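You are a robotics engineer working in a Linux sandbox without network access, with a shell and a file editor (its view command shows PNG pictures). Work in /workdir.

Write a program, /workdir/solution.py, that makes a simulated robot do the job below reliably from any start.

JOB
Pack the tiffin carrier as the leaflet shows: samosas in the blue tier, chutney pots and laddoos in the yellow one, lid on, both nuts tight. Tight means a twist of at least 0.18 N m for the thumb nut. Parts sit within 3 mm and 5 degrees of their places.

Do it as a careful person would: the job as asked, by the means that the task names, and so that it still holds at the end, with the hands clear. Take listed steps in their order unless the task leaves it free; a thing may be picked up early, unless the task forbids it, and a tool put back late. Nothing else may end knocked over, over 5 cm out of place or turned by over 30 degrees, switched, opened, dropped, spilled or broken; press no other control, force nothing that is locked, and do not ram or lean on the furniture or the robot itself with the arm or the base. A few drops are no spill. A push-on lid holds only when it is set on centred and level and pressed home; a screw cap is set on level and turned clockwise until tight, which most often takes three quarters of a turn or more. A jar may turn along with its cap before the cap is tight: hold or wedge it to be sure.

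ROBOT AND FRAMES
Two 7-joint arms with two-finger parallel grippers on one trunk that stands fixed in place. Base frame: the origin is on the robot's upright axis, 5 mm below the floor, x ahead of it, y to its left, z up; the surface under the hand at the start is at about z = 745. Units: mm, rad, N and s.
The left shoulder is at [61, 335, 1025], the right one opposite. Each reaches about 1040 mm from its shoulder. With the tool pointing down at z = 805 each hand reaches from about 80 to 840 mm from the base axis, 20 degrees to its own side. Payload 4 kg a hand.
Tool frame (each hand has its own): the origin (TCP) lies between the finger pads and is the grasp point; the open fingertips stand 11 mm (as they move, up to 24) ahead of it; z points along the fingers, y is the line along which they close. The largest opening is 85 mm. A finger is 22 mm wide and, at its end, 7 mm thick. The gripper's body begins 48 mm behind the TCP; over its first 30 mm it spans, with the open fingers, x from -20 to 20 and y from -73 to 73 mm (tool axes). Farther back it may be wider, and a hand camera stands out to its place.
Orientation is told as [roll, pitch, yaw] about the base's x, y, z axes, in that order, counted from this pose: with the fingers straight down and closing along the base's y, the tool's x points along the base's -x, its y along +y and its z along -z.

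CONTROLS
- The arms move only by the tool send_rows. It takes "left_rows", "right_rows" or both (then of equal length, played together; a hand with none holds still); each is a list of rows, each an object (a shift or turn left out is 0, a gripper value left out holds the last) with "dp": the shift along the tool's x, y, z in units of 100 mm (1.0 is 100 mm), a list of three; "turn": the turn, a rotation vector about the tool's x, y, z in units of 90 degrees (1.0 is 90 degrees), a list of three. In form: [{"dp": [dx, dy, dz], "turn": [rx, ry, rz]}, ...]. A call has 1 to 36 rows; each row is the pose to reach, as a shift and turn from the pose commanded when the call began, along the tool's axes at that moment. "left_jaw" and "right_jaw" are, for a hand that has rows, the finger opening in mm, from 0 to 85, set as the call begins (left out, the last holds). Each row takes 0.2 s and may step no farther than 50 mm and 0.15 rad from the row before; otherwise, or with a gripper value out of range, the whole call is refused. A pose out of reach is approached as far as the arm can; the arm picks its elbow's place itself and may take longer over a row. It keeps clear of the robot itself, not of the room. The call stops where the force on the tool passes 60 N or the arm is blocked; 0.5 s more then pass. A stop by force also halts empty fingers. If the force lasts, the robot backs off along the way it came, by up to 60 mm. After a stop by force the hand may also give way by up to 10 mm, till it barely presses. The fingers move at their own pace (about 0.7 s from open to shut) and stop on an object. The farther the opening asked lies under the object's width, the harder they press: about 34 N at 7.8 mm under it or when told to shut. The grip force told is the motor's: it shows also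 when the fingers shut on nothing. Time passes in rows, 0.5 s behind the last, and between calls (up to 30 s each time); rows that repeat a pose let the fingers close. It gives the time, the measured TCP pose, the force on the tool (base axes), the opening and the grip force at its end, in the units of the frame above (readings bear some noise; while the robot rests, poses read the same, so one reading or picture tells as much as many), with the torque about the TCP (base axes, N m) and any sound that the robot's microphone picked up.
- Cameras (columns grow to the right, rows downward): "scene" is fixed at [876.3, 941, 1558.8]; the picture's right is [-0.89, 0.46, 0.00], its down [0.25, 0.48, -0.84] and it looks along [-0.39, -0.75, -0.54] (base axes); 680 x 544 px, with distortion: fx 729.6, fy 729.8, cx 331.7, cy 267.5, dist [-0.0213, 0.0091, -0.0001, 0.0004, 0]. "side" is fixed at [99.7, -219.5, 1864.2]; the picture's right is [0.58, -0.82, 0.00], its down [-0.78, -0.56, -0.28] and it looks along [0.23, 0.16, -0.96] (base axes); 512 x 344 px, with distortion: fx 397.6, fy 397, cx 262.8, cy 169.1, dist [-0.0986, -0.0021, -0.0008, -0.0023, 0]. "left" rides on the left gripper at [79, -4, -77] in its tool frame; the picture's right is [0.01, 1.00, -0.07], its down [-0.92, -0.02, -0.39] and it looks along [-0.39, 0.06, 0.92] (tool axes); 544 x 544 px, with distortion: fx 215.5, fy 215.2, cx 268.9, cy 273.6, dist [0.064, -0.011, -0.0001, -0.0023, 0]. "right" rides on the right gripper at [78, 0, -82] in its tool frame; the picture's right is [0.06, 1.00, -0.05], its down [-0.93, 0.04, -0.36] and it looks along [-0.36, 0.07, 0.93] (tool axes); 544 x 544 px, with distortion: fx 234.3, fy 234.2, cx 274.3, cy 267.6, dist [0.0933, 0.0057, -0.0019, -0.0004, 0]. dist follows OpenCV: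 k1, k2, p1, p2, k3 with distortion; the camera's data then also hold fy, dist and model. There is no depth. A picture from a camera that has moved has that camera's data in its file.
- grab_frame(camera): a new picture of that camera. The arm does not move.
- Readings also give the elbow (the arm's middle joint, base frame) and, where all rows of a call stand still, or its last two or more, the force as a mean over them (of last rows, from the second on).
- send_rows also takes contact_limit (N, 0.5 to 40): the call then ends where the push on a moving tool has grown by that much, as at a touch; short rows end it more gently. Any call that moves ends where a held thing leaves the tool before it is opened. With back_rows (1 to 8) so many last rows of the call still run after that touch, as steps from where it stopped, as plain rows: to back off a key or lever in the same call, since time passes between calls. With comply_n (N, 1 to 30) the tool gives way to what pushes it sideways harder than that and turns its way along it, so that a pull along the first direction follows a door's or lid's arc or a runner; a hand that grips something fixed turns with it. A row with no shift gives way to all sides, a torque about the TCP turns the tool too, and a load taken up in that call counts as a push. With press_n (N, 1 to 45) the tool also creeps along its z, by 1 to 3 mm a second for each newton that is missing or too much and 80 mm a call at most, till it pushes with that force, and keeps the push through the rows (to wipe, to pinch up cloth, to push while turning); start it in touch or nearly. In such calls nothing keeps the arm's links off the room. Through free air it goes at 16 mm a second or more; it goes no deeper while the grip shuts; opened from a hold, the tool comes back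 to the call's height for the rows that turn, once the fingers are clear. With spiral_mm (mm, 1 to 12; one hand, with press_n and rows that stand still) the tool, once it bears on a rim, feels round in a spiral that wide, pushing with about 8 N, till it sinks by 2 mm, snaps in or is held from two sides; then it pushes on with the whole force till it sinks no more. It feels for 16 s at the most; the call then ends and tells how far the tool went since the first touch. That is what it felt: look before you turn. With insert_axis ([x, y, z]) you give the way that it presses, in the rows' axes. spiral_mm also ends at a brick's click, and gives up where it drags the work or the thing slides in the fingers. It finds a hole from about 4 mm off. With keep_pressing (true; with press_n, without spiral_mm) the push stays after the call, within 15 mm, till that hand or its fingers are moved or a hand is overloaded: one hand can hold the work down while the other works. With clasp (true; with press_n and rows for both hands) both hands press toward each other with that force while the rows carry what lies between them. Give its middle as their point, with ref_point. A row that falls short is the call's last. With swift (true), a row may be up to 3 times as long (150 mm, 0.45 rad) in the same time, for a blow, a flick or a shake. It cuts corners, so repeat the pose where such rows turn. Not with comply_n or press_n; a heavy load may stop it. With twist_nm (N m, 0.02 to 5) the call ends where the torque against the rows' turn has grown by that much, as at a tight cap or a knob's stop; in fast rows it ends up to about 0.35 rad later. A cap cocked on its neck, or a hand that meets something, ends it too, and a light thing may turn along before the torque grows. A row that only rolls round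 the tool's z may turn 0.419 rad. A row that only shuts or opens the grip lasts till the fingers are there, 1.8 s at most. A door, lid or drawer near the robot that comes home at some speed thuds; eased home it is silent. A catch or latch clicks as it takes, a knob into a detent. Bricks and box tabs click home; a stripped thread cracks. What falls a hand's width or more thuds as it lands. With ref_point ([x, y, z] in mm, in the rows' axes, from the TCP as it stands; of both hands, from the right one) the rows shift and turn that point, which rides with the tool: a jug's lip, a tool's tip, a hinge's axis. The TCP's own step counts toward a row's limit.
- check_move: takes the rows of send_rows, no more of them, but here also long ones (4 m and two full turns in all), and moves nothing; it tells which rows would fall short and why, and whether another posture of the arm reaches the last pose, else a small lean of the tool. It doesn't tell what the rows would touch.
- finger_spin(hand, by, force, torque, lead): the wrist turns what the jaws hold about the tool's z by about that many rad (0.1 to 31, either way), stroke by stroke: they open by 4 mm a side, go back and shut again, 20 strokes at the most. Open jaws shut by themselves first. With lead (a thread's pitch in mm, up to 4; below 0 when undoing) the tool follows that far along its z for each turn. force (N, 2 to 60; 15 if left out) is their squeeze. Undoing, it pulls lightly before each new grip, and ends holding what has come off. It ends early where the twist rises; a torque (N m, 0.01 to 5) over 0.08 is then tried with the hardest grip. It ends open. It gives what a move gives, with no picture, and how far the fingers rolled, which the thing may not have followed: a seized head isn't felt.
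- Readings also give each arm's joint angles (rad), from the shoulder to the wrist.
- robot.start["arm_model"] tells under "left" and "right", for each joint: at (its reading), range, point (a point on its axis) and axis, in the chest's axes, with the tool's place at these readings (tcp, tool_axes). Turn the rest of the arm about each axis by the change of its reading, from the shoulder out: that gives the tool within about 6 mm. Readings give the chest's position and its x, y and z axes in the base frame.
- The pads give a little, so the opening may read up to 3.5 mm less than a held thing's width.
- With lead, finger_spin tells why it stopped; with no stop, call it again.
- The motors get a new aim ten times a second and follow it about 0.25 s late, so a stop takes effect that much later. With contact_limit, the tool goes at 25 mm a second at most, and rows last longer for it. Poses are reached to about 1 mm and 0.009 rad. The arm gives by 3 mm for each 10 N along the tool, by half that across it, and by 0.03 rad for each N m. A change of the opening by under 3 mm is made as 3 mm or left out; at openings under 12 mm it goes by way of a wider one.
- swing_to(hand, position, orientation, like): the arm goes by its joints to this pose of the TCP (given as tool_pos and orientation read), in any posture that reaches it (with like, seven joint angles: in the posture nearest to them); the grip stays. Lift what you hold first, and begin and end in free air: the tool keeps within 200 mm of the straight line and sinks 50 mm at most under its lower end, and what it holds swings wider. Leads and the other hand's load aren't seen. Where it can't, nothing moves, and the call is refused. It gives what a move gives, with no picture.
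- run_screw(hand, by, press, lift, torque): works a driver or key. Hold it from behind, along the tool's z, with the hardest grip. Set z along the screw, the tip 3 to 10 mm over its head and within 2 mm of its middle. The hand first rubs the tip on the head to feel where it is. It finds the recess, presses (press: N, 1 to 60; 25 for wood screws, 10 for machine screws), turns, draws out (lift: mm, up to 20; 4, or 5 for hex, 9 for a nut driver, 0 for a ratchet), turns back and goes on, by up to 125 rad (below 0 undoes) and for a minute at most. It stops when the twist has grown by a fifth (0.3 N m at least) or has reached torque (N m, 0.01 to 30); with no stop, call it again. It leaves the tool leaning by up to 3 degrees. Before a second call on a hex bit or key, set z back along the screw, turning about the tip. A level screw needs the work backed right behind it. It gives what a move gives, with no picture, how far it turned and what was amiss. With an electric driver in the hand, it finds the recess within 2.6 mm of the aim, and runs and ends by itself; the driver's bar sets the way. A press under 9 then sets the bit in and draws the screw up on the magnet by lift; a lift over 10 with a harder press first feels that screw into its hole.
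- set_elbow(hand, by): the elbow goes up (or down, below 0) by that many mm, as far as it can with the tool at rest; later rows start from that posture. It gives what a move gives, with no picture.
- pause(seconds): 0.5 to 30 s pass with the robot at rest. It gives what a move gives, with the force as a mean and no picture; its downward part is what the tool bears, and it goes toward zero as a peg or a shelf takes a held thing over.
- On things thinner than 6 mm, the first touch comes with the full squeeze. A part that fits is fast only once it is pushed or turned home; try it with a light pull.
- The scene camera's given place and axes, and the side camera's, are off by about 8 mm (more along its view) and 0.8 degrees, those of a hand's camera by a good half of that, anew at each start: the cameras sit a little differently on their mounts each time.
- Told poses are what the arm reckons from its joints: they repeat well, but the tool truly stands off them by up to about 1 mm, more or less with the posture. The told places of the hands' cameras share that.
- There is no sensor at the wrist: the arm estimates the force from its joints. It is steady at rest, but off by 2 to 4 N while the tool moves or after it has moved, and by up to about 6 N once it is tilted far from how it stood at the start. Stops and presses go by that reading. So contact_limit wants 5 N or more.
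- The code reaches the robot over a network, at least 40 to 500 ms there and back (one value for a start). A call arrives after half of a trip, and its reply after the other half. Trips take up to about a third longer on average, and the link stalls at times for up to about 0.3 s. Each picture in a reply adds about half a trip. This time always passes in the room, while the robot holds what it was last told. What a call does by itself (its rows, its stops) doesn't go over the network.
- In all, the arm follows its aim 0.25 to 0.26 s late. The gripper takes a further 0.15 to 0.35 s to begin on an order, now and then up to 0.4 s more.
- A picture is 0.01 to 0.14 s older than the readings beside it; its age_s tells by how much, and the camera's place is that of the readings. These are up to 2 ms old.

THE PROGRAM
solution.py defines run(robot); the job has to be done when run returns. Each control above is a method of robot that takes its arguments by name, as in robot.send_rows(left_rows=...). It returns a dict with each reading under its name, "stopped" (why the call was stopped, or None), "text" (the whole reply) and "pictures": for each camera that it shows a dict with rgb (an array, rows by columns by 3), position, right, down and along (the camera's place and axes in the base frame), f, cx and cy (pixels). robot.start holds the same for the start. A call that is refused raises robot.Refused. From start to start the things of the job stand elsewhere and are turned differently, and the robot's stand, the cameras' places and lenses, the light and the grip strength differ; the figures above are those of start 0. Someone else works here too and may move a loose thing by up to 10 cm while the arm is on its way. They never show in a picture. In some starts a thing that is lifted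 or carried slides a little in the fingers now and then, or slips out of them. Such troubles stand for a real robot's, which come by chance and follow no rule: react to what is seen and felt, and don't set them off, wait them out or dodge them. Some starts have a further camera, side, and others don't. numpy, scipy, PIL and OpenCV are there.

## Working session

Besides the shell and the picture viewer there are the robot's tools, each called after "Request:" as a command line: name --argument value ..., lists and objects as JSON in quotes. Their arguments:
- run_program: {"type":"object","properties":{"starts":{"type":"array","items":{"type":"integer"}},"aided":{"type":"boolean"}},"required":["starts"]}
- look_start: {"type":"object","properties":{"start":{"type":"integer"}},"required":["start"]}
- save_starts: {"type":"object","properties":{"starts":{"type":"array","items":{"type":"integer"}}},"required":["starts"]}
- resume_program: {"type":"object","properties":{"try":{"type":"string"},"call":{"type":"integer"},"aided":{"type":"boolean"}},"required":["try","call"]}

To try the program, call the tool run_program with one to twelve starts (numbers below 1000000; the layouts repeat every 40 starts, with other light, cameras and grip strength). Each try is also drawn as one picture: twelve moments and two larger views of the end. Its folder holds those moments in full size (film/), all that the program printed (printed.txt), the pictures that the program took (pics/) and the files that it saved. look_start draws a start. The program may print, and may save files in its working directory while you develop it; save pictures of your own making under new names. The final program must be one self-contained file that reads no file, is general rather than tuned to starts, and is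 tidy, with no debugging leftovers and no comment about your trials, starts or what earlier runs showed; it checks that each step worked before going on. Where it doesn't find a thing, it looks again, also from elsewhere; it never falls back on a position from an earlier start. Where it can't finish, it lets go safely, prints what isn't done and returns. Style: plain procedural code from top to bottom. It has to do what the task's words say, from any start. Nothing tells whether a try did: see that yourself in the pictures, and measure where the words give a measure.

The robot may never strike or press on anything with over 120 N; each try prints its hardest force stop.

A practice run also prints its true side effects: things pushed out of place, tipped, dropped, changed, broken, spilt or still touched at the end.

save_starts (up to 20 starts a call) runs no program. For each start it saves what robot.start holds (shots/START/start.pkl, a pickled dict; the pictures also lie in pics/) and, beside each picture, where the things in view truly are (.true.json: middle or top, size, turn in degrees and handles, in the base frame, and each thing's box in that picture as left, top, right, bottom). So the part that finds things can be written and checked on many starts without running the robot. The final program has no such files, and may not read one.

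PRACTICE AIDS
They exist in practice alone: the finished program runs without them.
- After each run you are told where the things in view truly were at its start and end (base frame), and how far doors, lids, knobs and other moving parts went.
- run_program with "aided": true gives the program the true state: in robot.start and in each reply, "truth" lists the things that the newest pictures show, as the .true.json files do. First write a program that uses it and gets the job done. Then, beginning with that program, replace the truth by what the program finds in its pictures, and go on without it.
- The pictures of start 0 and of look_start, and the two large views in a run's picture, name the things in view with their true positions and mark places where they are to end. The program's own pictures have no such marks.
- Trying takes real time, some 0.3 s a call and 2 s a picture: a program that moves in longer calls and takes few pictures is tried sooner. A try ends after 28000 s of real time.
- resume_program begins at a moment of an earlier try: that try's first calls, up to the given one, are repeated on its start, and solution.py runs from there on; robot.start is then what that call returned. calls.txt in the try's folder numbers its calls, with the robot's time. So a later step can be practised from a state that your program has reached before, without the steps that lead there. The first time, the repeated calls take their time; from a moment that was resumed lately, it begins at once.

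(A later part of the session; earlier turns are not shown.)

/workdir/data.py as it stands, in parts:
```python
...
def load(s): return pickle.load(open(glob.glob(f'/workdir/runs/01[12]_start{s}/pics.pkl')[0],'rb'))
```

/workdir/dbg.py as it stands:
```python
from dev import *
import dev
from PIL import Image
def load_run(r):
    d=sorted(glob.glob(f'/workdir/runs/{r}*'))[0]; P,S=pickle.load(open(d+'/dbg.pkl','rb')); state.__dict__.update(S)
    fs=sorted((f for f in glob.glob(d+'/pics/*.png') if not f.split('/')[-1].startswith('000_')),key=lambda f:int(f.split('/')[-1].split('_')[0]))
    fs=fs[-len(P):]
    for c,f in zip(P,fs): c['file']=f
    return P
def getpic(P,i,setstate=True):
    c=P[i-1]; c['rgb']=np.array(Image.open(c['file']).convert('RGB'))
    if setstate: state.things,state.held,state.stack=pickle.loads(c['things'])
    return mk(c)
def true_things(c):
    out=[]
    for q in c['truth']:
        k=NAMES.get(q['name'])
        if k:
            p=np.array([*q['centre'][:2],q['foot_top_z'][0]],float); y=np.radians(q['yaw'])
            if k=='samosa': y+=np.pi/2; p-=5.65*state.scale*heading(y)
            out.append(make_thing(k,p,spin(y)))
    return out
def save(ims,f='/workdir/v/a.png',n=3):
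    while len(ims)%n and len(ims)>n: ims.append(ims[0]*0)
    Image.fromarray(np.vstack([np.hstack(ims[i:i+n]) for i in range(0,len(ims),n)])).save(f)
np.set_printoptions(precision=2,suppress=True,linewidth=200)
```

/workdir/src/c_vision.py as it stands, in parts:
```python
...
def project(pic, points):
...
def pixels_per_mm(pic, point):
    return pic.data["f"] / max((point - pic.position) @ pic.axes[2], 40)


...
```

Request:
run_program --starts '[90,81,44,45,47,48,49,51,54,55,56,58]' --aided true

```text
start 90: the program ran to its end; ended at 2669 s after 1757 calls; force stops 0; side effects: none; picture: runs/044_start90/film.png
truly, at the start (base frame, mm): tiffin frame middle [729.0, -93.0, 808.0], turned -97.0 degrees; blue tier middle [584.0, -344.0, 773.0], turned 15.0 degrees; yellow tier middle [830.0, -414.0, 773.0], turned 163.0 degrees; samosa middle [640.0, 76.0, 763.0], turned 164.0 degrees; samosa middle [593.0, -16.0, 763.0], turned -159.0 degrees; samosa middle [804.0, -295.0, 763.0], turned -153.0 degrees; samosa middle [566.0, -189.0, 763.0], turned 91.0 degrees; chutney pot middle [688.0, 312.0, 765.0], turned 61.0 degrees; laddoo middle [699.0, 162.0, 769.0], turned 64.0 degrees; chutney pot middle [638.0, 194.0, 769.0], turned -136.0 degrees; laddoo middle [644.0, 140.0, 769.0], turned -113.0 degrees; tiffin lid middle [814.0, 154.0, 773.0], turned -137.0 degrees; thumb nut middle [567.0, 192.0, 760.0], turned -173.0 degrees; thumb nut middle [755.0, -211.0, 760.0], turned 11.0 degrees; grey pastry board middle [695.0, -83.0, 748.0], turned -96.0 degrees
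truly, at the end (base frame, mm): tiffin frame middle [589.0, -21.0, 808.0], turned -63.0 degrees; blue tier middle [590.0, -22.0, 781.0], turned 117.0 degrees; yellow tier middle [590.0, -22.0, 822.0], turned -63.0 degrees; samosa middle [541.0, -7.0, 775.0], turned 73.0 degrees; samosa middle [597.0, 18.0, 775.0], turned 102.0 degrees; samosa middle [575.0, -69.0, 775.0], turned 161.0 degrees; samosa middle [626.0, -39.0, 775.0], turned 132.0 degrees; chutney pot middle [547.0, -7.0, 822.0], turned -14.0 degrees; laddoo middle [605.0, 21.0, 822.0], turned -50.0 degrees; chutney pot middle [634.0, -35.0, 822.0], turned -119.0 degrees; laddoo middle [576.0, -64.0, 822.0], turned -77.0 degrees; tiffin lid middle [590.0, -22.0, 863.0], turned 117.0 degrees; thumb nut middle [548.0, 59.0, 857.0], turned -113.0 degrees; thumb nut middle [630.0, -101.0, 856.0], turned 20.0 degrees
The tiffin carrier is packed and both nuts are tight.
cpu 47 {'set_down': 13, 'settle': 25, 'unwind': 2, 'pick_up!': 6}

start 81: the program ran to its end; ended at 1617 s after 947 calls; force stops 0; side effects: none; picture: runs/044_start81/film.png
truly, at the start (base frame, mm): tiffin frame middle [645.0, -99.0, 811.0], turned -85.0 degrees; blue tier middle [700.0, -450.0, 777.0], turned -176.0 degrees; yellow tier middle [670.0, 224.0, 777.0], turned -4.0 degrees; samosa middle [466.0, 78.0, 767.0], turned -121.0 degrees; samosa middle [487.0, -37.0, 767.0], turned -140.0 degrees; samosa middle [471.0, -124.0, 767.0], turned 28.0 degrees; samosa middle [470.0, -216.0, 767.0], turned -141.0 degrees; chutney pot middle [554.0, 135.0, 772.0], turned -83.0 degrees; laddoo middle [526.0, 326.0, 765.0], turned 171.0 degrees; chutney pot middle [431.0, 180.0, 772.0], turned -36.0 degrees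; laddoo middle [428.0, 276.0, 772.0], turned -144.0 degrees; tiffin lid middle [478.0, -338.0, 776.0], turned -159.0 degrees; thumb nut middle [527.0, 48.0, 763.0], turned 72.0 degrees; thumb nut middle [751.0, -81.0, 763.0], turned -89.0 degrees; grey pastry board middle [591.0, -88.0, 752.0], turned -90.0 degrees
truly, at the end (base frame, mm): tiffin frame middle [586.0, -35.0, 811.0], turned -85.0 degrees; blue tier middle [586.0, -34.0, 785.0], turned -85.0 degrees; yellow tier middle [585.0, -35.0, 826.0], turned -85.0 degrees; samosa middle [615.0, -7.0, 779.0], turned -160.0 degrees; samosa middle [613.0, -65.0, 779.0], turned 108.0 degrees; samosa middle [555.0, -61.0, 779.0], turned 19.0 degrees; chutney pot middle [550.0, -6.0, 825.0], turned 147.0 degrees; laddoo middle [613.0, -2.0, 825.0], turned 142.0 degrees; chutney pot middle [620.0, -64.0, 825.0], turned -56.0 degrees; laddoo middle [557.0, -70.0, 825.0], turned -151.0 degrees; tiffin lid middle [585.0, -35.0, 867.0], turned -85.0 degrees; thumb nut middle [594.0, -124.0, 860.0], turned 163.0 degrees; thumb nut middle [579.0, 55.0, 860.0], turned -162.0 degrees
The tiffin carrier is packed and both nuts are tight.
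cpu 38 {'set_down': 3, 'fit_in_hand!': 2, 'settle': 16, 'locate!': 5, 'look_round': 2, 'set_down!': 1}

start 44: the program ran to its end; ended at 1822 s after 1079 calls; force stops 2, the hardest at 80 N; side effects: none; picture: runs/044_start44/film.png
truly, at the start (base frame, mm): tiffin frame middle [550.0, -176.0, 801.0], turned 163.0 degrees; blue tier middle [297.0, -391.0, 766.0], turned 50.0 degrees; yellow tier middle [519.0, -462.0, 766.0], turned -95.0 degrees; samosa middle [349.0, -10.0, 756.0], turned -24.0 degrees; samosa middle [326.0, -78.0, 756.0], turned 146.0 degrees; samosa middle [323.0, -162.0, 756.0], turned -80.0 degrees; samosa middle [311.0, -247.0, 756.0], turned -56.0 degrees; chutney pot middle [374.0, 93.0, 762.0], turned -57.0 degrees; laddoo middle [435.0, 73.0, 762.0], turned -103.0 degrees; chutney pot middle [388.0, 186.0, 762.0], turned 165.0 degrees; laddoo middle [344.0, 315.0, 754.0], turned -58.0 degrees; tiffin lid middle [549.0, 91.0, 766.0], turned 117.0 degrees; thumb nut middle [510.0, -27.0, 753.0], turned 46.0 degrees; thumb nut middle [375.0, -277.0, 753.0], turned -97.0 degrees; grey pastry board middle [443.0, -139.0, 742.0], turned -96.0 degrees; tiffin carrier leaflet middle [775.0, -155.0, 873.0], turned -95.0 degrees
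truly, at the end (base frame, mm): tiffin frame middle [440.0, 34.0, 801.0], turned -41.0 degrees; blue tier middle [440.0, 33.0, 774.0], turned 139.0 degrees; yellow tier middle [441.0, 33.0, 816.0], turned -41.0 degrees; samosa middle [427.0, -8.0, 768.0], turned -11.0 degrees; samosa middle [483.0, 43.0, 768.0], turned 34.0 degrees; samosa middle [393.0, 49.0, 768.0], turned -108.0 degrees; samosa middle [430.0, 87.0, 768.0], turned -14.0 degrees; chutney pot middle [486.0, 36.0, 816.0], turned -56.0 degrees; laddoo middle [420.0, 81.0, 815.0], turned -20.0 degrees; chutney pot middle [395.0, 30.0, 816.0], turned -179.0 degrees; laddoo middle [440.0, -24.0, 815.0], turned -108.0 degrees; tiffin lid middle [440.0, 33.0, 858.0], turned 139.0 degrees; thumb nut middle [372.0, 94.0, 851.0], turned 26.0 degrees; thumb nut middle [509.0, -27.0, 851.0], turned 175.0 degrees; grey pastry board middle [443.0, -139.0, 742.0], turned -96.0 degrees
Not done: the nuts on their rods; both nuts tight
cpu 59 {'fit_in_hand!': 3, 'set_down': 4, 'settle': 17, 'look_round': 7, 'put_into_carrier!': 6, 'locate!': 17, 'look_at_nuts!': 1, 'tighten_nuts!': 1, 'pick_up!': 9, 'locate_carrier!': 2, 'unwind': 3, 'set_down!': 1, 'search': 3, 'pack!': 1}

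start 45: the program ran to its end; ended at 1222 s after 704 calls; force stops 0; side effects: none; picture: runs/044_start45/film.png
truly, at the start (base frame, mm): tiffin frame middle [591.0, -16.0, 803.0], turned 170.0 degrees; blue tier middle [380.0, -284.0, 769.0], turned 122.0 degrees; yellow tier middle [569.0, -322.0, 769.0], turned 35.0 degrees; samosa middle [334.0, 91.0, 759.0], turned 107.0 degrees; samosa middle [401.0, 27.0, 759.0], turned -177.0 degrees; samosa middle [412.0, -86.0, 759.0], turned 35.0 degrees; samosa middle [364.0, -146.0, 759.0], turned -59.0 degrees; chutney pot middle [321.0, 164.0, 764.0], turned 17.0 degrees; laddoo middle [403.0, 367.0, 756.0], turned -150.0 degrees; chutney pot middle [353.0, 247.0, 764.0], turned -11.0 degrees; laddoo middle [304.0, 349.0, 756.0], turned 34.0 degrees; tiffin lid middle [529.0, 146.0, 768.0], turned -107.0 degrees; thumb nut middle [597.0, -175.0, 756.0], turned 30.0 degrees; thumb nut middle [526.0, -199.0, 756.0], turned 44.0 degrees; grey pastry board middle [454.0, -39.0, 744.0], turned -89.0 degrees; tiffin carrier leaflet middle [793.0, -40.0, 864.0], turned -91.0 degrees
truly, at the end (base frame, mm): tiffin frame middle [569.0, -14.0, 803.0], turned -118.0 degrees; blue tier middle [569.0, -14.0, 777.0], turned 61.0 degrees; yellow tier middle [569.0, -14.0, 818.0], turned 61.0 degrees; samosa middle [606.0, 4.0, 771.0], turned 48.0 degrees; samosa middle [553.0, 23.0, 771.0], turned 138.0 degrees; samosa middle [574.0, -55.0, 771.0], turned 76.0 degrees; samosa middle [530.0, -21.0, 771.0], turned -15.0 degrees; chutney pot middle [582.0, -58.0, 817.0], turned 23.0 degrees; laddoo middle [527.0, -26.0, 817.0], turned 163.0 degrees; chutney pot middle [557.0, 29.0, 817.0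], turned -16.0 degrees; laddoo middle [611.0, -2.0, 817.0], turned 17.0 degrees; tiffin lid middle [569.0, -14.0, 859.0], turned -119.0 degrees; thumb nut middle [611.0, 64.0, 852.0], turned 23.0 degrees; thumb nut middle [527.0, -93.0, 852.0], turned 31.0 degrees
The tiffin carrier is packed and both nuts are tight.
cpu 32 {'set_down': 1, 'settle': 15, 'locate!': 1}

start 47: the program ran to its end; ended at 1175 s after 722 calls; force stops 0; side effects: none; picture: runs/044_start47/film.png
truly, at the start (base frame, mm): tiffin frame middle [525.0, -53.0, 796.0], turned -71.0 degrees; blue tier middle [401.0, -359.0, 763.0], turned -14.0 degrees; yellow tier middle [582.0, -308.0, 763.0], turned 145.0 degrees; samosa middle [398.0, 48.0, 753.0], turned -158.0 degrees; samosa middle [336.0, -96.0, 753.0], turned -69.0 degrees; samosa middle [402.0, -115.0, 753.0], turned -102.0 degrees; samosa middle [335.0, -185.0, 753.0], turned 50.0 degrees; chutney pot middle [303.0, 190.0, 759.0], turned 72.0 degrees; laddoo middle [330.0, 121.0, 758.0], turned -66.0 degrees; chutney pot middle [322.0, -43.0, 759.0], turned -121.0 degrees; laddoo middle [419.0, 229.0, 758.0], turned -107.0 degrees; tiffin lid middle [577.0, 184.0, 762.0], turned -170.0 degrees; thumb nut middle [296.0, 259.0, 750.0], turned 4.0 degrees; thumb nut middle [632.0, 10.0, 750.0], turned 97.0 degrees; grey pastry board middle [477.0, -72.0, 739.0], turned -84.0 degrees; tiffin carrier leaflet middle [861.0, 12.0, 862.0], turned -86.0 degrees
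truly, at the end (base frame, mm): tiffin frame middle [524.0, -53.0, 796.0], turned -71.0 degrees; blue tier middle [523.0, -53.0, 771.0], turned -71.0 degrees; yellow tier middle [524.0, -53.0, 811.0], turned 108.0 degrees; samosa middle [480.0, -29.0, 765.0], turned 62.0 degrees; samosa middle [556.0, -77.0, 765.0], turned 123.0 degrees; samosa middle [503.0, -97.0, 765.0], turned 153.0 degrees; samosa middle [544.0, -7.0, 765.0], turned -25.0 degrees; chutney pot middle [484.0, -34.0, 810.0], turned 109.0 degrees; laddoo middle [543.0, -14.0, 810.0], turned -58.0 degrees; chutney pot middle [564.0, -73.0, 810.0], turned -107.0 degrees; laddoo middle [504.0, -93.0, 810.0], turned -90.0 degrees; tiffin lid middle [524.0, -53.0, 850.0], turned 108.0 degrees; thumb nut middle [497.0, 30.0, 844.0], turned 160.0 degrees; thumb nut middle [552.0, -136.0, 844.0], turned -95.0 degrees; grey pastry board middle [477.0, -72.0, 739.0], turned -84.0 degrees
The tiffin carrier is packed and both nuts are tight.
cpu 32 {'settle': 15}

start 48: the program ran to its end; ended at 1241 s after 862 calls; force stops 0; side effects: none; picture: runs/044_start48/film.png
truly, at the start (base frame, mm): tiffin frame middle [445.0, -94.0, 791.0], turned -94.0 degrees; blue tier middle [531.0, -449.0, 758.0], turned 97.0 degrees; yellow tier middle [525.0, 193.0, 758.0], turned 176.0 degrees; samosa middle [340.0, 261.0, 749.0], turned -9.0 degrees; samosa middle [303.0, -59.0, 749.0], turned -128.0 degrees; samosa middle [538.0, -273.0, 749.0], turned -109.0 degrees; samosa middle [333.0, -219.0, 749.0], turned -151.0 degrees; chutney pot middle [286.0, 100.0, 754.0], turned 66.0 degrees; laddoo middle [372.0, 203.0, 754.0], turned 174.0 degrees; chutney pot middle [307.0, 190.0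, 754.0], turned 165.0 degrees; laddoo middle [570.0, -49.0, 754.0], turned -105.0 degrees; tiffin lid middle [299.0, -378.0, 758.0], turned 149.0 degrees; thumb nut middle [420.0, -233.0, 746.0], turned 106.0 degrees; thumb nut middle [557.0, -186.0, 746.0], turned -110.0 degrees; grey pastry board middle [402.0, -117.0, 735.0], turned -93.0 degrees; tiffin carrier leaflet middle [771.0, -63.0, 869.0], turned -84.0 degrees
truly, at the end (base frame, mm): tiffin frame middle [445.0, -95.0, 791.0], turned -94.0 degrees; blue tier middle [444.0, -94.0, 766.0], turned 86.0 degrees; yellow tier middle [445.0, -95.0, 805.0], turned 86.0 degrees; samosa middle [481.0, -61.0, 760.0], turned -47.0 degrees; samosa middle [410.0, -124.0, 760.0], turned 128.0 degrees; samosa middle [474.0, -131.0, 760.0], turned -141.0 degrees; samosa middle [416.0, -68.0, 760.0], turned 160.0 degrees; chutney pot middle [417.0, -62.0, 804.0], turned 39.0 degrees; laddoo middle [476.0, -66.0, 804.0], turned 148.0 degrees; chutney pot middle [473.0, -127.0, 804.0], turned 136.0 degrees; laddoo middle [414.0, -123.0, 804.0], turned -98.0 degrees; tiffin lid middle [445.0, -94.0, 843.0], turned -94.0 degrees; thumb nut middle [451.0, -10.0, 837.0], turned -73.0 degrees; thumb nut middle [438.0, -179.0, 837.0], turned 77.0 degrees; grey pastry board middle [402.0, -117.0, 735.0], turned -93.0 degrees
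The tiffin carrier is packed and both nuts are tight.
cpu 34 {'settle': 16}

start 49: the program ran to its end; ended at 2104 s after 1200 calls; force stops 0; side effects: none; picture: runs/044_start49/film.png
truly, at the start (base frame, mm): tiffin frame middle [421.0, -118.0, 797.0], turned -106.0 degrees; blue tier middle [289.0, -413.0, 765.0], turned -79.0 degrees; yellow tier middle [556.0, -421.0, 765.0], turned 82.0 degrees; samosa middle [299.0, -45.0, 755.0], turned 19.0 degrees; samosa middle [551.0, -3.0, 755.0], turned 131.0 degrees; samosa middle [236.0, -133.0, 755.0], turned 95.0 degrees; samosa middle [266.0, -224.0, 755.0], turned -159.0 degrees; chutney pot middle [296.0, 85.0, 761.0], turned -101.0 degrees; laddoo middle [341.0, 249.0, 760.0], turned -145.0 degrees; chutney pot middle [261.0, 13.0, 761.0], turned 139.0 degrees; laddoo middle [268.0, 282.0, 760.0], turned -69.0 degrees; tiffin lid middle [489.0, 202.0, 764.0], turned 90.0 degrees; thumb nut middle [551.0, -251.0, 752.0], turned 45.0 degrees; thumb nut middle [370.0, -237.0, 752.0], turned 83.0 degrees; tiffin carrier leaflet middle [750.0, -91.0, 877.0], turned -87.0 degrees; grey pastry board middle [390.0, -105.0, 741.0], turned -88.0 degrees
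truly, at the end (base frame, mm): tiffin frame middle [421.0, -115.0, 797.0], turned -108.0 degrees; blue tier middle [420.0, -114.0, 772.0], turned -108.0 degrees; yellow tier middle [421.0, -115.0, 811.0], turned 72.0 degrees; samosa middle [442.0, -146.0, 766.0], turned -33.0 degrees; samosa middle [398.0, -81.0, 766.0], turned 149.0 degrees; samosa middle [453.0, -91.0, 766.0], turned 55.0 degrees; samosa middle [378.0, -136.0, 766.0], turned 120.0 degrees; chutney pot middle [402.0, -77.0, 810.0], turned -142.0 degrees; laddoo middle [459.0, -97.0, 810.0], turned -167.0 degrees; chutney pot middle [441.0, -154.0, 810.0], turned 152.0 degrees; laddoo middle [385.0, -134.0, 810.0], turned -111.0 degrees; tiffin lid middle [421.0, -115.0, 849.0], turned 72.0 degrees; thumb nut middle [395.0, -195.0, 843.0], turned 10.0 degrees; thumb nut middle [447.0, -35.0, 843.0], turned 90.0 degrees; grey pastry board middle [390.0, -105.0, 741.0], turned -88.0 degrees
The tiffin carrier is packed and both nuts are tight.
cpu 37 {'settle': 19, 'nudge!': 1, 'set_down': 3, 'locate!': 1}

start 51: the program ran to its end; ended at 1843 s after 1318 calls; force stops 0; side effects: none; picture: runs/044_start51/film.png
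truly, at the start (base frame, mm): tiffin frame middle [515.0, -210.0, 807.0], turned -92.0 degrees; blue tier middle [547.0, -475.0, 774.0], turned 127.0 degrees; yellow tier middle [508.0, -15.0, 774.0], turned 8.0 degrees; samosa middle [302.0, -61.0, 764.0], turned 157.0 degrees; samosa middle [313.0, 17.0, 764.0], turned 33.0 degrees; samosa middle [357.0, -235.0, 764.0], turned 13.0 degrees; samosa middle [310.0, -322.0, 764.0], turned -13.0 degrees; chutney pot middle [409.0, 46.0, 769.0], turned 65.0 degrees; laddoo middle [419.0, 218.0, 761.0], turned -82.0 degrees; chutney pot middle [387.0, 108.0, 769.0], turned -45.0 degrees; laddoo middle [328.0, 135.0, 769.0], turned 55.0 degrees; tiffin lid middle [345.0, -502.0, 773.0], turned 52.0 degrees; thumb nut middle [307.0, -159.0, 761.0], turned -49.0 degrees; thumb nut middle [464.0, -341.0, 761.0], turned -143.0 degrees; tiffin carrier leaflet middle [791.0, -73.0, 868.0], turned -93.0 degrees; grey pastry board middle [447.0, -223.0, 750.0], turned -92.0 degrees
truly, at the end (base frame, mm): tiffin frame middle [456.0, -175.0, 807.0], turned -62.0 degrees; blue tier middle [455.0, -175.0, 781.0], turned 118.0 degrees; yellow tier middle [508.0, -15.0, 774.0], turned 8.0 degrees; samosa middle [416.0, -167.0, 775.0], turned -168.0 degrees; samosa middle [339.0, -4.0, 765.0], turned 121.0 degrees; samosa middle [492.0, -194.0, 775.0], turned 133.0 degrees; samosa middle [439.0, -211.0, 775.0], turned 41.0 degrees; chutney pot middle [409.0, 46.0, 769.0], turned 65.0 degrees; laddoo middle [419.0, 218.0, 761.0], turned -82.0 degrees; chutney pot middle [387.0, 108.0, 769.0], turned -45.0 degrees; laddoo middle [328.0, 135.0, 769.0], turned 55.0 degrees; tiffin lid middle [345.0, -502.0, 773.0], turned 52.0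 degrees; thumb nut middle [307.0, -159.0, 761.0], turned -49.0 degrees; thumb nut middle [464.0, -341.0, 761.0], turned -143.0 degrees; grey pastry board middle [447.0, -223.0, 750.0], turned -92.0 degrees
Not done: the samosas in the blue tier; the yellow tier on the blue one; the chutney pots in the yellow tier; the laddoos in the yellow tier; the lid on; the nuts on their rods; both nuts tight
cpu 35 {'set_down': 21, 'look_round': 2, 'pick_up!': 7, 'settle': 4, 'put_into_carrier!': 1, 'fit_in_hand!': 4, 'pack!': 1}

start 54: the program ran to its end; ended at 1289 s after 749 calls; force stops 0; side effects: none; picture: runs/044_start54/film.png
truly, at the start (base frame, mm): tiffin frame middle [671.0, 26.0, 797.0], turned 173.0 degrees; blue tier middle [630.0, 260.0, 763.0], turned 26.0 degrees; yellow tier middle [734.0, -357.0, 763.0], turned 12.0 degrees; samosa middle [484.0, 87.0, 753.0], turned 166.0 degrees; samosa middle [443.0, 37.0, 753.0], turned -41.0 degrees; samosa middle [436.0, -82.0, 753.0], turned 82.0 degrees; samosa middle [676.0, -218.0, 753.0], turned 52.0 degrees; chutney pot middle [444.0, 336.0, 759.0], turned -98.0 degrees; laddoo middle [415.0, 142.0, 759.0], turned -65.0 degrees; chutney pot middle [509.0, 202.0, 759.0], turned 112.0 degrees; laddoo middle [429.0, 247.0, 759.0], turned -96.0 degrees; tiffin lid middle [495.0, -290.0, 763.0], turned 112.0 degrees; thumb nut middle [756.0, -136.0, 750.0], turned -148.0 degrees; thumb nut middle [674.0, -154.0, 750.0], turned -113.0 degrees; grey pastry board middle [576.0, -28.0, 739.0], turned -84.0 degrees
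truly, at the end (base frame, mm): tiffin frame middle [607.0, 3.0, 797.0], turned -62.0 degrees; blue tier middle [607.0, 4.0, 771.0], turned -62.0 degrees; yellow tier middle [608.0, 3.0, 812.0], turned 118.0 degrees; samosa middle [559.0, 20.0, 765.0], turned 71.0 degrees; samosa middle [591.0, -33.0, 765.0], turned 42.0 degrees; samosa middle [614.0, 43.0, 765.0], turned 104.0 degrees; samosa middle [643.0, -14.0, 765.0], turned 135.0 degrees; chutney pot middle [565.0, 16.0, 811.0], turned -157.0 degrees; laddoo middle [621.0, 44.0, 811.0], turned -62.0 degrees; chutney pot middle [651.0, -10.0, 811.0], turned 56.0 degrees; laddoo middle [594.0, -39.0, 811.0], turned -131.0 degrees; tiffin lid middle [607.0, 3.0, 852.0], turned 118.0 degrees; thumb nut middle [566.0, 82.0, 845.0], turned -93.0 degrees; thumb nut middle [648.0, -75.0, 845.0], turned 2.0 degrees
The tiffin carrier is packed and both nuts are tight.
cpu 33 {'set_down': 2, 'settle': 15, 'pick_up!': 2, 'locate!': 5, 'look_round': 1}

start 55: the program ran to its end; ended at 1291 s after 792 calls; force stops 0; side effects: none; picture: runs/044_start55/film.png
truly, at the start (base frame, mm): tiffin frame middle [511.0, -106.0, 811.0], turned -98.0 degrees; blue tier middle [545.0, 212.0, 777.0], turned -179.0 degrees; yellow tier middle [369.0, -407.0, 777.0], turned 34.0 degrees; samosa middle [607.0, 28.0, 767.0], turned -125.0 degrees; samosa middle [311.0, -250.0, 767.0], turned 158.0 degrees; samosa middle [369.0, -143.0, 767.0], turned -52.0 degrees; samosa middle [372.0, 225.0, 767.0], turned -81.0 degrees; chutney pot middle [374.0, -20.0, 772.0], turned -36.0 degrees; laddoo middle [388.0, 61.0, 772.0], turned 84.0 degrees; chutney pot middle [612.0, -184.0, 772.0], turned 51.0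 degrees; laddoo middle [379.0, 126.0, 772.0], turned 87.0 degrees; tiffin lid middle [588.0, -444.0, 776.0], turned 173.0 degrees; thumb nut middle [322.0, 87.0, 763.0], turned -107.0 degrees; thumb nut middle [299.0, -81.0, 763.0], turned -80.0 degrees; grey pastry board middle [456.0, -128.0, 752.0], turned -89.0 degrees; tiffin carrier leaflet middle [829.0, -58.0, 871.0], turned -90.0 degrees
truly, at the end (base frame, mm): tiffin frame middle [510.0, -106.0, 811.0], turned -99.0 degrees; blue tier middle [510.0, -106.0, 784.0], turned 81.0 degrees; yellow tier middle [510.0, -105.0, 825.0], turned 82.0 degrees; samosa middle [481.0, -133.0, 779.0], turned -111.0 degrees; samosa middle [539.0, -76.0, 779.0], turned 68.0 degrees; samosa middle [480.0, -64.0, 779.0], turned 35.0 degrees; samosa middle [537.0, -135.0, 779.0], turned -22.0 degrees; chutney pot middle [482.0, -68.0, 825.0], turned 137.0 degrees; laddoo middle [475.0, -131.0, 825.0], turned 52.0 degrees; chutney pot middle [536.0, -142.0, 825.0], turned -142.0 degrees; laddoo middle [546.0, -77.0, 825.0], turned 87.0 degrees; tiffin lid middle [510.0, -105.0, 866.0], turned -98.0 degrees; thumb nut middle [523.0, -18.0, 859.0], turned -108.0 degrees; thumb nut middle [497.0, -193.0, 859.0], turned -124.0 degrees; grey pastry board middle [455.0, -128.0, 752.0], turned -89.0 degrees
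The tiffin carrier is packed and both nuts are tight.
cpu 30 {'settle': 22, 'pick_up!': 2}

start 56: the program ran to its end; ended at 1252 s after 762 calls; force stops 0; side effects: none; picture: runs/044_start56/film.png
truly, at the start (base frame, mm): tiffin frame middle [562.0, 36.0, 797.0], turned -3.0 degrees; blue tier middle [419.0, -445.0, 764.0], turned -132.0 degrees; yellow tier middle [613.0, -404.0, 764.0], turned 175.0 degrees; samosa middle [346.0, 65.0, 755.0], turned -85.0 degrees; samosa middle [336.0, -9.0, 755.0], turned -12.0 degrees; samosa middle [401.0, -102.0, 755.0], turned 143.0 degrees; samosa middle [378.0, -162.0, 755.0], turned 151.0 degrees; chutney pot middle [333.0, 182.0, 760.0], turned 154.0 degrees; laddoo middle [396.0, 181.0, 760.0], turned -13.0 degrees; chutney pot middle [299.0, 375.0, 752.0], turned 169.0 degrees; laddoo middle [398.0, 264.0, 760.0], turned -149.0 degrees; tiffin lid middle [546.0, 275.0, 764.0], turned 40.0 degrees; thumb nut middle [343.0, 265.0, 752.0], turned 61.0 degrees; thumb nut middle [553.0, -301.0, 752.0], turned 41.0 degrees; grey pastry board middle [471.0, -77.0, 741.0], turned -88.0 degrees
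truly, at the end (base frame, mm): tiffin frame middle [547.0, 37.0, 797.0], turned 117.0 degrees; blue tier middle [546.0, 37.0, 772.0], turned -63.0 degrees; yellow tier middle [547.0, 37.0, 811.0], turned -63.0 degrees; samosa middle [512.0, 53.0, 766.0], turned -47.0 degrees; samosa middle [560.0, 82.0, 766.0], turned -19.0 degrees; samosa middle [533.0, -9.0, 766.0], turned 161.0 degrees; chutney pot middle [506.0, 51.0, 811.0], turned 145.0 degrees; laddoo middle [535.0, -4.0, 810.0], turned -32.0 degrees; chutney pot middle [588.0, 24.0, 811.0], turned 99.0 degrees; laddoo middle [560.0, 78.0, 810.0], turned 137.0 degrees; tiffin lid middle [547.0, 37.0, 850.0], turned -63.0 degrees; thumb nut middle [508.0, 113.0, 843.0], turned 82.0 degrees; thumb nut middle [586.0, -39.0, 843.0], turned 112.0 degrees; grey pastry board middle [471.0, -77.0, 741.0], turned -88.0 degrees
The tiffin carrier is packed and both nuts are tight.
cpu 34 {'set_down': 1, 'settle': 19}

start 58: the program ran to its end; ended at 1504 s after 827 calls; force stops 0; side effects: none; picture: runs/044_start58/film.png
truly, at the start (base frame, mm): tiffin frame middle [594.0, -167.0, 811.0], turned 172.0 degrees; blue tier middle [354.0, -424.0, 776.0], turned -68.0 degrees; yellow tier middle [576.0, 153.0, 776.0], turned 112.0 degrees; samosa middle [361.0, 28.0, 766.0], turned -166.0 degrees; samosa middle [416.0, -138.0, 766.0], turned -34.0 degrees; samosa middle [324.0, -215.0, 766.0], turned -178.0 degrees; samosa middle [309.0, -285.0, 766.0], turned 19.0 degrees; chutney pot middle [414.0, 203.0, 772.0], turned -60.0 degrees; laddoo middle [574.0, -25.0, 772.0], turned 69.0 degrees; chutney pot middle [368.0, 141.0, 772.0], turned -17.0 degrees; laddoo middle [447.0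, 121.0, 772.0], turned -10.0 degrees; tiffin lid middle [573.0, -406.0, 776.0], turned -161.0 degrees; thumb nut middle [433.0, -11.0, 763.0], turned 107.0 degrees; thumb nut middle [408.0, -296.0, 763.0], turned 55.0 degrees; grey pastry board middle [481.0, -167.0, 752.0], turned -94.0 degrees; tiffin carrier leaflet middle [821.0, -273.0, 877.0], turned -99.0 degrees
truly, at the end (base frame, mm): tiffin frame middle [544.0, -86.0, 811.0], turned -119.0 degrees; blue tier middle [544.0, -86.0, 784.0], turned 61.0 degrees; yellow tier middle [544.0, -87.0, 825.0], turned 61.0 degrees; samosa middle [529.0, -48.0, 778.0], turned 137.0 degrees; samosa middle [557.0, -135.0, 778.0], turned -164.0 degrees; samosa middle [584.0, -80.0, 778.0], turned 165.0 degrees; samosa middle [503.0, -93.0, 778.0], turned -13.0 degrees; chutney pot middle [556.0, -131.0, 825.0], turned -74.0 degrees; laddoo middle [587.0, -74.0, 825.0], turned 87.0 degrees; chutney pot middle [531.0, -44.0, 825.0], turned 38.0 degrees; laddoo middle [501.0, -99.0, 825.0], turned -21.0 degrees; tiffin lid middle [544.0, -86.0, 866.0], turned -119.0 degrees; thumb nut middle [588.0, -9.0, 859.0], turned 61.0 degrees; thumb nut middle [500.0, -164.0, 859.0], turned 36.0 degrees; grey pastry board middle [481.0, -166.0, 752.0], turned -94.0 degrees
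The tiffin carrier is packed and both nuts are tight.
cpu 41 {'set_down': 2, 'look_round': 2, 'set_down!': 1, 'fit_in_hand!': 1, 'pick_up!': 1, 'settle': 16, 'locate!': 1}
```

```bash
cd /workdir; python3 ev.py 044 | cut -c1-150; grep -nE "60 N|SHORT|force on the tool pass|stopped" runs/044_start44/log.txt | grep -v "changed by\|torque grew\|grew by" | cut -c1-260 | head; grep -E ">pack|>tighten" runs/044_start44/log.txt
```

```text
044_start44 s 2.7/0 s 22.5/38!! s 17.4/45!! s 9.1/18!! c 0.7/0 c 0.4/0 l 18.0/0!! l 12.4/0!!
  call 331 s135 [1.4 1.7 1.  0. ] -> [ 0.4  0.3 -2.   0. ]
  call 861 s315 [-1.5  0.5 -1.   0. ] -> [ 1.4  0.4 -1.   0. ]
  call 886 s135 [ 0.4  0.3 -2.   0. ] -> [ 3.7 -5.3 22.   0. ]
  call 886 s225 [-1.3 -0.2  0.   0. ] -> [1.1 0.4 3.  0. ]
  call 886 s45 [-0.4  0.1 -1.   0. ] -> [ 2.1 -0.  12.   0. ]
  call 886 s315 [ 1.4  0.4 -1.   0. ] -> [ 2.9  4.1 -4.   0. ]
  call 886 l135 [0.4 0.4 0.  0. ] -> [11.   3.6  0.   0. ]
  call 886 l315 [0.4 0.4 0.  0. ] -> [-1.9 -5.5  0.   0. ]
  call 905 s135 [ 3.7 -5.3 22.   0. ] -> [  7.3 -16.7  41.   20. ]
  call 905 s225 [1.1 0.4 3.  0. ] -> [-2.2  1.8  6.  20. ]
  call 905 s315 [ 2.9  4.1 -4.   0. ] -> [ 2.2  3.4 -2.  20. ]
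  call 905 l315 [-1.9 -5.5  0.   0. ] -> [  8.5 -21.9   0.   20. ]
044_start45 s 1.7/0 s 0.8/2 s 1.0/1 s 1.9/2 c 0.9/0 c 0.2/0 l 0.1/0 l 0.8/0
044_start47 s 1.0/0 s 2.5/2 s 2.0/0 s 2.6/2 c 0.6/0 c 0.3/0 l 0.2/0 l 0.9/0
044_start48 s 1.3/2 s 0.6/1 s 1.3/2 s 2.6/2 c 0.1/0 c 0.9/0 l 1.2/0 l 1.0/0
  call 766 s315 [2.4 3.3 2.  0. ] -> [2.6 0.4 2.  0. ]
044_start49 s 0.6/0 s 1.0/2 s 0.7/2 s 0.4/3 c 0.8/0 c 0.6/0 l 0.8/0 l 0.8/0
  call 459 s225 [-0.2 -1.9  1.   0. ] -> [0.5 1.3 2.  0. ]
  call 459 s135 [0.9 2.1 1.  0. ] -> [ 0.9  0.6 -3.   0. ]
  call 755 s315 [-0.6  1.  -3.   0. ] -> [ 0.3 -0.   3.   0. ]
044_start51 s 2.5/0 s 1.4/1 s 0.8/2
044_start54 s 1.6/2 s 0.8/1 s 0.9/2 s 1.5/2 c 1.3/0 c 0.3/0 l 1.7/0 l 1.1/0
044_start55 s 1.6/1 s 1.3/3 s 1.0/2 s 0.6/1 c 1.2/0 c 0.8/0 l 0.6/0 l 0.6/0
044_start56 s 1.8/1 s 1.7/1 s 0.8/1 s 1.5/1 c 1.1/0 c 0.3/0 l 0.5/0 l 0.9/0
044_start58 s 1.3/0 s 1.3/1 s 0.6/1 s 0.7/1 c 0.7/0 c 0.8/0 l 0.7/0 l 0.2/0
044_start81 s 1.4/2 s 1.4/0 s 1.3/0 s 1.2/1 c 0.9/0 c 0.1/0 l 1.4/0 l 1.5/0
  call 941 s225 [-0.4 -0.9 -1.   0. ] -> [0.6 1.2 0.  0. ]
044_start90 s 1.5/1 s 1.5/0 s 1.3/0 s 0.7/1 c 0.9/0 c 0.8/0 l 0.9/0 l 0.9/0
  call 1751 s45 [-0.9  0.6 -2.   0. ] -> [1.3 0.8 1.  0. ]
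165:393 574 p76     . r {} [511.2, -445.9, 921.5] F [0.1, 0.6, -0.5] T -0.15  w 0.0 42.5 heard: thud stopped in row 6 (right hand): the held thing left the tool; the commanded pose is now the measured one
166:393 576 p76     SHORT right [376.9 -97.3 921.6] [ 511.2 -445.9  921.5] [  -0.6    2.8 -554.3] [-0.524, 0.532, -0.41, 1.62, 0.237, 1.042, -0.808] True 4.07
352:724 1065 p144     . r {} [374.9, -277.1, 920.6] F [-1.2, 0.4, -0.9] T 0.09  w 20.3 0.0 heard: thud stopped in row 5 (right hand): the held thing left the tool; the commanded pose is now the measured one
353:724 1066 p144     SHORT right [ 568.4 -163.5  921.6] [ 374.9 -277.1  920.6] [-0.5 -2.8  1.8] [-0.787, 0.548, -1.34, 2.066, 0.634, 1.035, 1.292] True 1.30
552:885 1445 p175     . r {} [457.3, -206.8, 922.1] F [-0.7, 1.2, 1.4] T 0.04  w 28.9 1.5 stopped in row 6 (right hand): the held thing left the tool; the commanded pose is now the measured one
596:935 1541 p195       SHORT left [ 438.8 -160.8  971.6] [ 487.9 -186.   928.9] [ 428.7  224.3 2877.8] [0.764, 1.276, 1.005, 0.038, -1.318, 1.979, -1.199] True 1.50
622:970 1618 p206     SHORT left [ 496.8 -120.5  921.6] [ 492.8 -120.7  915.5] [  9.7   3.9 -10. ] [0.942, 0.878, 0.342, 0.939, -0.262, 1.37, 1.812] True 1.48
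629:979 1637 p207     . l {} [449.2, -64.0, 921.5] F [-1.3, -1.6, 0.4] T 0.06  w 26.5 1.3 stopped in row 8 (left hand): the held thing left the tool; the commanded pose is now the measured one
648:999 1672 p214     . r {} [507.5, 8.0, 920.3] F [-1.0, 1.0, 0.8] T -0.03  w 20.7 0.1 stopped in row 6 (right hand): the held thing left the tool; the commanded pose is now the measured one
649:999 1674 p214     SHORT right [509.4  14.  820.8] [507.5   8.  920.3] [-5.7  9.6 -0.1] [0.494, 0.593, -0.175, 1.489, 0.031, 0.892, 0.347] True 2.76
58 120 p24 >pack blue
86 172 p32 >pack samosa
378 554 p71 >pack yellow
428 642 p87 >pack pot
530 773 p105 >pack laddoo
642 923 p123 >pack lid
673 975 p131 >pack nut
788 1174 p163 >tighten_nuts
868 1415 p169 >pack nut
```

```bash
cd /workdir && grep -E "plan samosa|pick_up = False|put_into_carrier = F|inspect " runs/044_start51/log.txt | sed 's/E\[[^]]*\]//; s/  */ /g' | cut -c1-150 | head -50
```

```text
63 134 p26 inspect right = True 
80 163 p32 pick_up = False 
84 170 p34 inspect right = True 
110 219 p40 plan samosa[ 358.3 -240.6 753.5] y102.5 t0.0 s0.94 [4] = way(right c55 samosa lean0.00 to blue[ 496.9 -188.2 765.9]) 
175 308 p49 inspect right = True [-0.2 -1.5 0. ]P REL aim[-0.1 0.4 -7.1] fall[-0.5 1. 7.1]
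175 308 p49 plan samosa[304.7 -55.4 753.3] y7.6 t0.0 s0.89 [3] = way(right c45 samosa lean0.00 to blue[ 414.9 -163. 765.6]) 
214 364 p58 inspect right = True [ 0.2 -1.5 -0.4]P [-0.3 -1.4 -0.1]P REL aim[ 0.4 0.4 -7.1] fall[-0.9 0.9 7.2]
214 364 p58 plan samosa[ 309. -328. 754.1] y76.7 t0.0 s0.84 [2] = way(right c56 samosa lean0.00 to blue[ 442.4 -216.4 765.8]) 
276 445 p67 inspect right = True [ 0.2 -1.7 -0.9]P [ 0.3 -1.4 -0.9]P [-1.3 0.2 -0.7]P REL aim[ 0.2 1. -11.3] fall[ 0.8 -0.2 11.9]
276 445 p67 plan samosa[316.2 11.6 753.7] y3.4 t0.0 s0.89 [1] = way(right c59 samosa lean0.00 to blue[ 467.7 -134.3 765.3]) 
340 530 p76 put_into_carrier = False 
340 530 p76 plan samosa[ 581.6 -112.4 753. ] y73.3 t0.0 s0.92 [1] = way(left c100 samosa lean0.00 to blue[ 467.7 -134.3 765.3]) 
345 544 p78 pick_up = False 
345 544 p78 plan samosa[ 582.4 -112.7 754. ] y73.4 t7.5 s0.89 [8] = way(right c72 samosa lean0.07 to board[336. -7. 753.4]) 
403 623 p85 plan samosa[335.3 -9.7 752.8] y117.9 t0.0 s0.89 [1] = way(right c60 samosa lean0.00 to blue[ 467.7 -134.3 765.3]) 
407 627 p87 pick_up = False 
407 627 p87 plan samosa[335.2 -8.3 753.4] y118.6 t7.9 s0.97 [8] = way(right c27 samosa lean0.19 to board[336. -7. 753.4]) 
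440 671 p94 plan samosa[335.5 -9.4 752.8] y118.2 t0.0 s0.87 [1] = way(right c60 samosa lean0.00 to blue[ 467.7 -134.3 765.3]) 
444 675 p96 pick_up = False 
444 675 p96 plan samosa[335.5 -7.8 753.5] y118.8 t8.4 s0.96 [8] = way(right c26 samosa lean0.19 to board[336. -7. 753.4]) 
501 748 p103 plan samosa[333.5 -8.5 753. ] y119.6 t0.0 s0.88 [1] = way(right c60 samosa lean0.00 to blue[ 467.7 -134.3 765.3]) 
505 753 p105 pick_up = False 
505 753 p105 plan samosa[334.8 -7.8 753.4] y119.0 t8.8 s0.95 [8] = way(right c23 samosa lean0.20 to board[336. -7. 753.4]) 
562 830 p112 plan samosa[337.5 -8.9 753. ] y29.7 t9.2 s0.96 [8] = way(right c13 samosa lean0.04 to board[336. -7. 753.4]) 
595 874 p119 plan samosa[336.4 -7.9 752.8] y29.9 t9.3 s0.95 [8] = way(right c13 samosa lean0.04 to board[336. -7. 753.4]) 
646 943 p126 plan samosa[335. -7.2 753.2] y29.4 t9.3 s0.95 [8] = way(right c15 samosa lean0.06 to board[336. -7. 753.4]) 
703 1019 p133 plan samosa[336.9 -7.1 753. ] y30.0 t9.3 s0.96 [8] = way(right c13 samosa lean0.04 to board[336. -7. 753.4]) 
760 1094 p140 plan samosa[333.4 -7.2 752.8] y29.9 t0.0 s0.88 [1] = way(right c59 samosa lean0.00 to blue[ 467.7 -134.3 765.3]) 
764 1103 p142 pick_up = False 
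764 1103 p142 plan samosa[334.7 -7.3 753.5] y30.1 t8.9 s0.95 [8] = way(right c19 samosa lean0.05 to board[336. -7. 753.4]) 
821 1180 p149 plan samosa[334.2 -6.5 753.1] y30.5 t9.9 s0.95 [8] = way(right c14 samosa lean0.06 to board[336. -7. 753.4]) 
854 1226 p156 plan samosa[336.7 -8.6 754.4] y31.3 t10.7 s0.93 [8] = way(right c12 samosa lean0.02 to board[336. -7. 753.4]) 
905 1294 p163 plan samosa[335.3 -7.1 753.1] y31.5 t10.9 s0.96 [8] = way(right c15 samosa lean0.07 to board[336. -7. 753.4]) 
956 1358 p170 plan samosa[334.3 -8. 752.7] y30.5 t0.0 s0.87 [1] = way(right c58 samosa lean0.00 to blue[ 467.7 -134.3 765.3]) 
960 1367 p172 pick_up = False 
960 1367 p172 plan samosa[335.9 -7.8 753.9] y30.3 t9.0 s0.96 [8] = way(right c14 samosa lean0.05 to board[336. -7. 753.4]) 
993 1414 p179 plan samosa[334.5 -7.2 752.6] y31.5 t9.8 s0.95 [8] = way(right c15 samosa lean0.07 to board[336. -7. 753.4]) 
1044 1482 p186 plan samosa[335.9 -8.8 753.6] y32.3 t10.0 s0.95 [8] = way(right c13 samosa lean0.03 to board[336. -7. 753.4]) 
1077 1529 p193 plan samosa[335.6 -7.4 752.8] y32.1 t10.1 s0.94 [8] = way(right c15 samosa lean0.07 to board[336. -7. 753.4]) 
1122 1586 p200 plan samosa[334.4 -6.9 753.1] y32.4 t9.3 s0.95 [8] = way(right c15 samosa lean0.06 to board[336. -7. 753.4]) 
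1173 1654 p207 plan samosa[336.2 -8.3 752.9] y32.2 t9.6 s0.95 [8] = way(right c13 samosa lean0.03 to board[336. -7. 753.4]) 
1230 1729 p214 plan samosa[335.1 -6.3 752.8] y31.8 t9.0 s0.95 [8] = way(right c15 samosa lean0.07 to board[336. -7. 753.4]) 
1263 1772 p221 plan samosa[335.2 -7. 752.2] y32.4 t9.3 s0.94 [8] = way(right c15 samosa lean0.07 to board[336. -7. 753.4]) 
```

```bash
cd /workdir && awk '$1>=330 && $1<=345' runs/044_start51/log.txt | sed 's/  */ /g' | cut -c1-220; python3 - <<'E'
import pickle
P,S=pickle.load(open('/workdir/runs/044_start51/dbg.pkl','rb'))
for i in (69,76,78,85,133):
    print(i,[{k:v for k,v in q.items() if k in('centre','yaw','tilt','foot_top_z','size')} for q in P[i-1]['truth'] if q['name']=='samosa' and q['centre'][2]<770])
E
cat > t8.py <<'E'
from dbg import *
P=load_run('044_start51')
ims=[]
for i in (68,69,77,78,86,87,132,133):
    pic=getpic(P,i); q=[q for q in P[i-1]['truth'] if q['name']=='samosa' and q['centre'][2]<770][0]
    c=project(pic,np.array(q['centre'],float)); w=int(38*pixels_per_mm(pic,np.array(q['centre'],float)))*2
    ims.append(cv2.resize(cv2.getRectSubPix(pic.data['rgb'],(w,w),tuple(map(float,c))),(240,240),interpolation=cv2.INTER_CUBIC))
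save(ims,n=4)
E
python3 t8.py
```

```text
333 515 p73 fit_in_hand right [1] = True samosa[ 506.1 -104.1 894.7] y-47.7 t0.3 s0.29 E[-0.2 -0.6 -0.8 -0.7 0. ] in[-0. -5.6 29.4]
334 515 p73 . r {'right_jaw': 58.0} [500.5, -105.4, 924.2] F [-0.3, 1.6, 1.6] T -0.03 w 57.6 0.1 heard: thud
340 530 p76 look_round right [ 506.1 -104.1 894.7] = [3] 
340 530 p76 locate samosa[ 581.6 -112.4 753. ] y73.3 t0.0 s0.92 E[ -3.1 -10.9 -0.5 -59.7 171. ] [3] = True 
340 530 p76 put_into_carrier = False 
340 530 p76 plan samosa[ 581.6 -112.4 753. ] y73.3 t0.0 s0.92 E[ -3.1 -10.9 -0.5 -59.7 171. ] [1] = way(left c100 samosa lean0.00 to blue[ 467.7 -134.3 765.3]) 
340 530 p76 >pick_up samosa[ 581.6 -112.4 753. ] y73.3 t0.0 s0.92 E[ -3.1 -10.9 -0.5 -59.7 171. ] way(left c100 samosa lean0.00 to blue[ 467.7 -134.3 765.3])
345 544 p78 locate samosa[ 582.4 -112.7 754. ] y73.4 t7.5 s0.89 E[ -3.6 -10.8 0.4 -59.6 171. ] [2] = True 
345 544 p78 pick_up = False 
345 544 p78 plan samosa[ 582.4 -112.7 754. ] y73.4 t7.5 s0.89 E[ -3.6 -10.8 0.4 -59.6 171. ] [8] = way(right c72 samosa lean0.07 to board[336. -7. 753.4]) 
345 544 p78 >pick_up samosa[ 582.4 -112.7 754. ] y73.4 t7.5 s0.89 E[ -3.6 -10.8 0.4 -59.6 171. ] way(right c72 samosa lean0.07 to board[336. -7. 753.4])
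69 [{'centre': [313.0, 17.0, 764.0], 'size': [51.0, 46.0, 21.0], 'yaw': 33.0, 'tilt': 0, 'foot_top_z': [753.0, 775.0]}]
76 [{'centre': [583.0, -107.0, 764.0], 'size': [51.0, 46.0, 21.0], 'yaw': 163.0, 'tilt': 171, 'foot_top_z': [749.0, 779.0]}]
78 [{'centre': [583.0, -107.0, 764.0], 'size': [51.0, 46.0, 21.0], 'yaw': 163.0, 'tilt': 171, 'foot_top_z': [749.0, 779.0]}]
85 [{'centre': [333.0, -5.0, 765.0], 'size': [51.0, 46.0, 21.0], 'yaw': -152.0, 'tilt': 171, 'foot_top_z': [749.0, 780.0]}]
133 [{'centre': [340.0, -4.0, 765.0], 'size': [51.0, 46.0, 21.0], 'yaw': 119.0, 'tilt': 171, 'foot_top_z': [749.0, 780.0]}]
```

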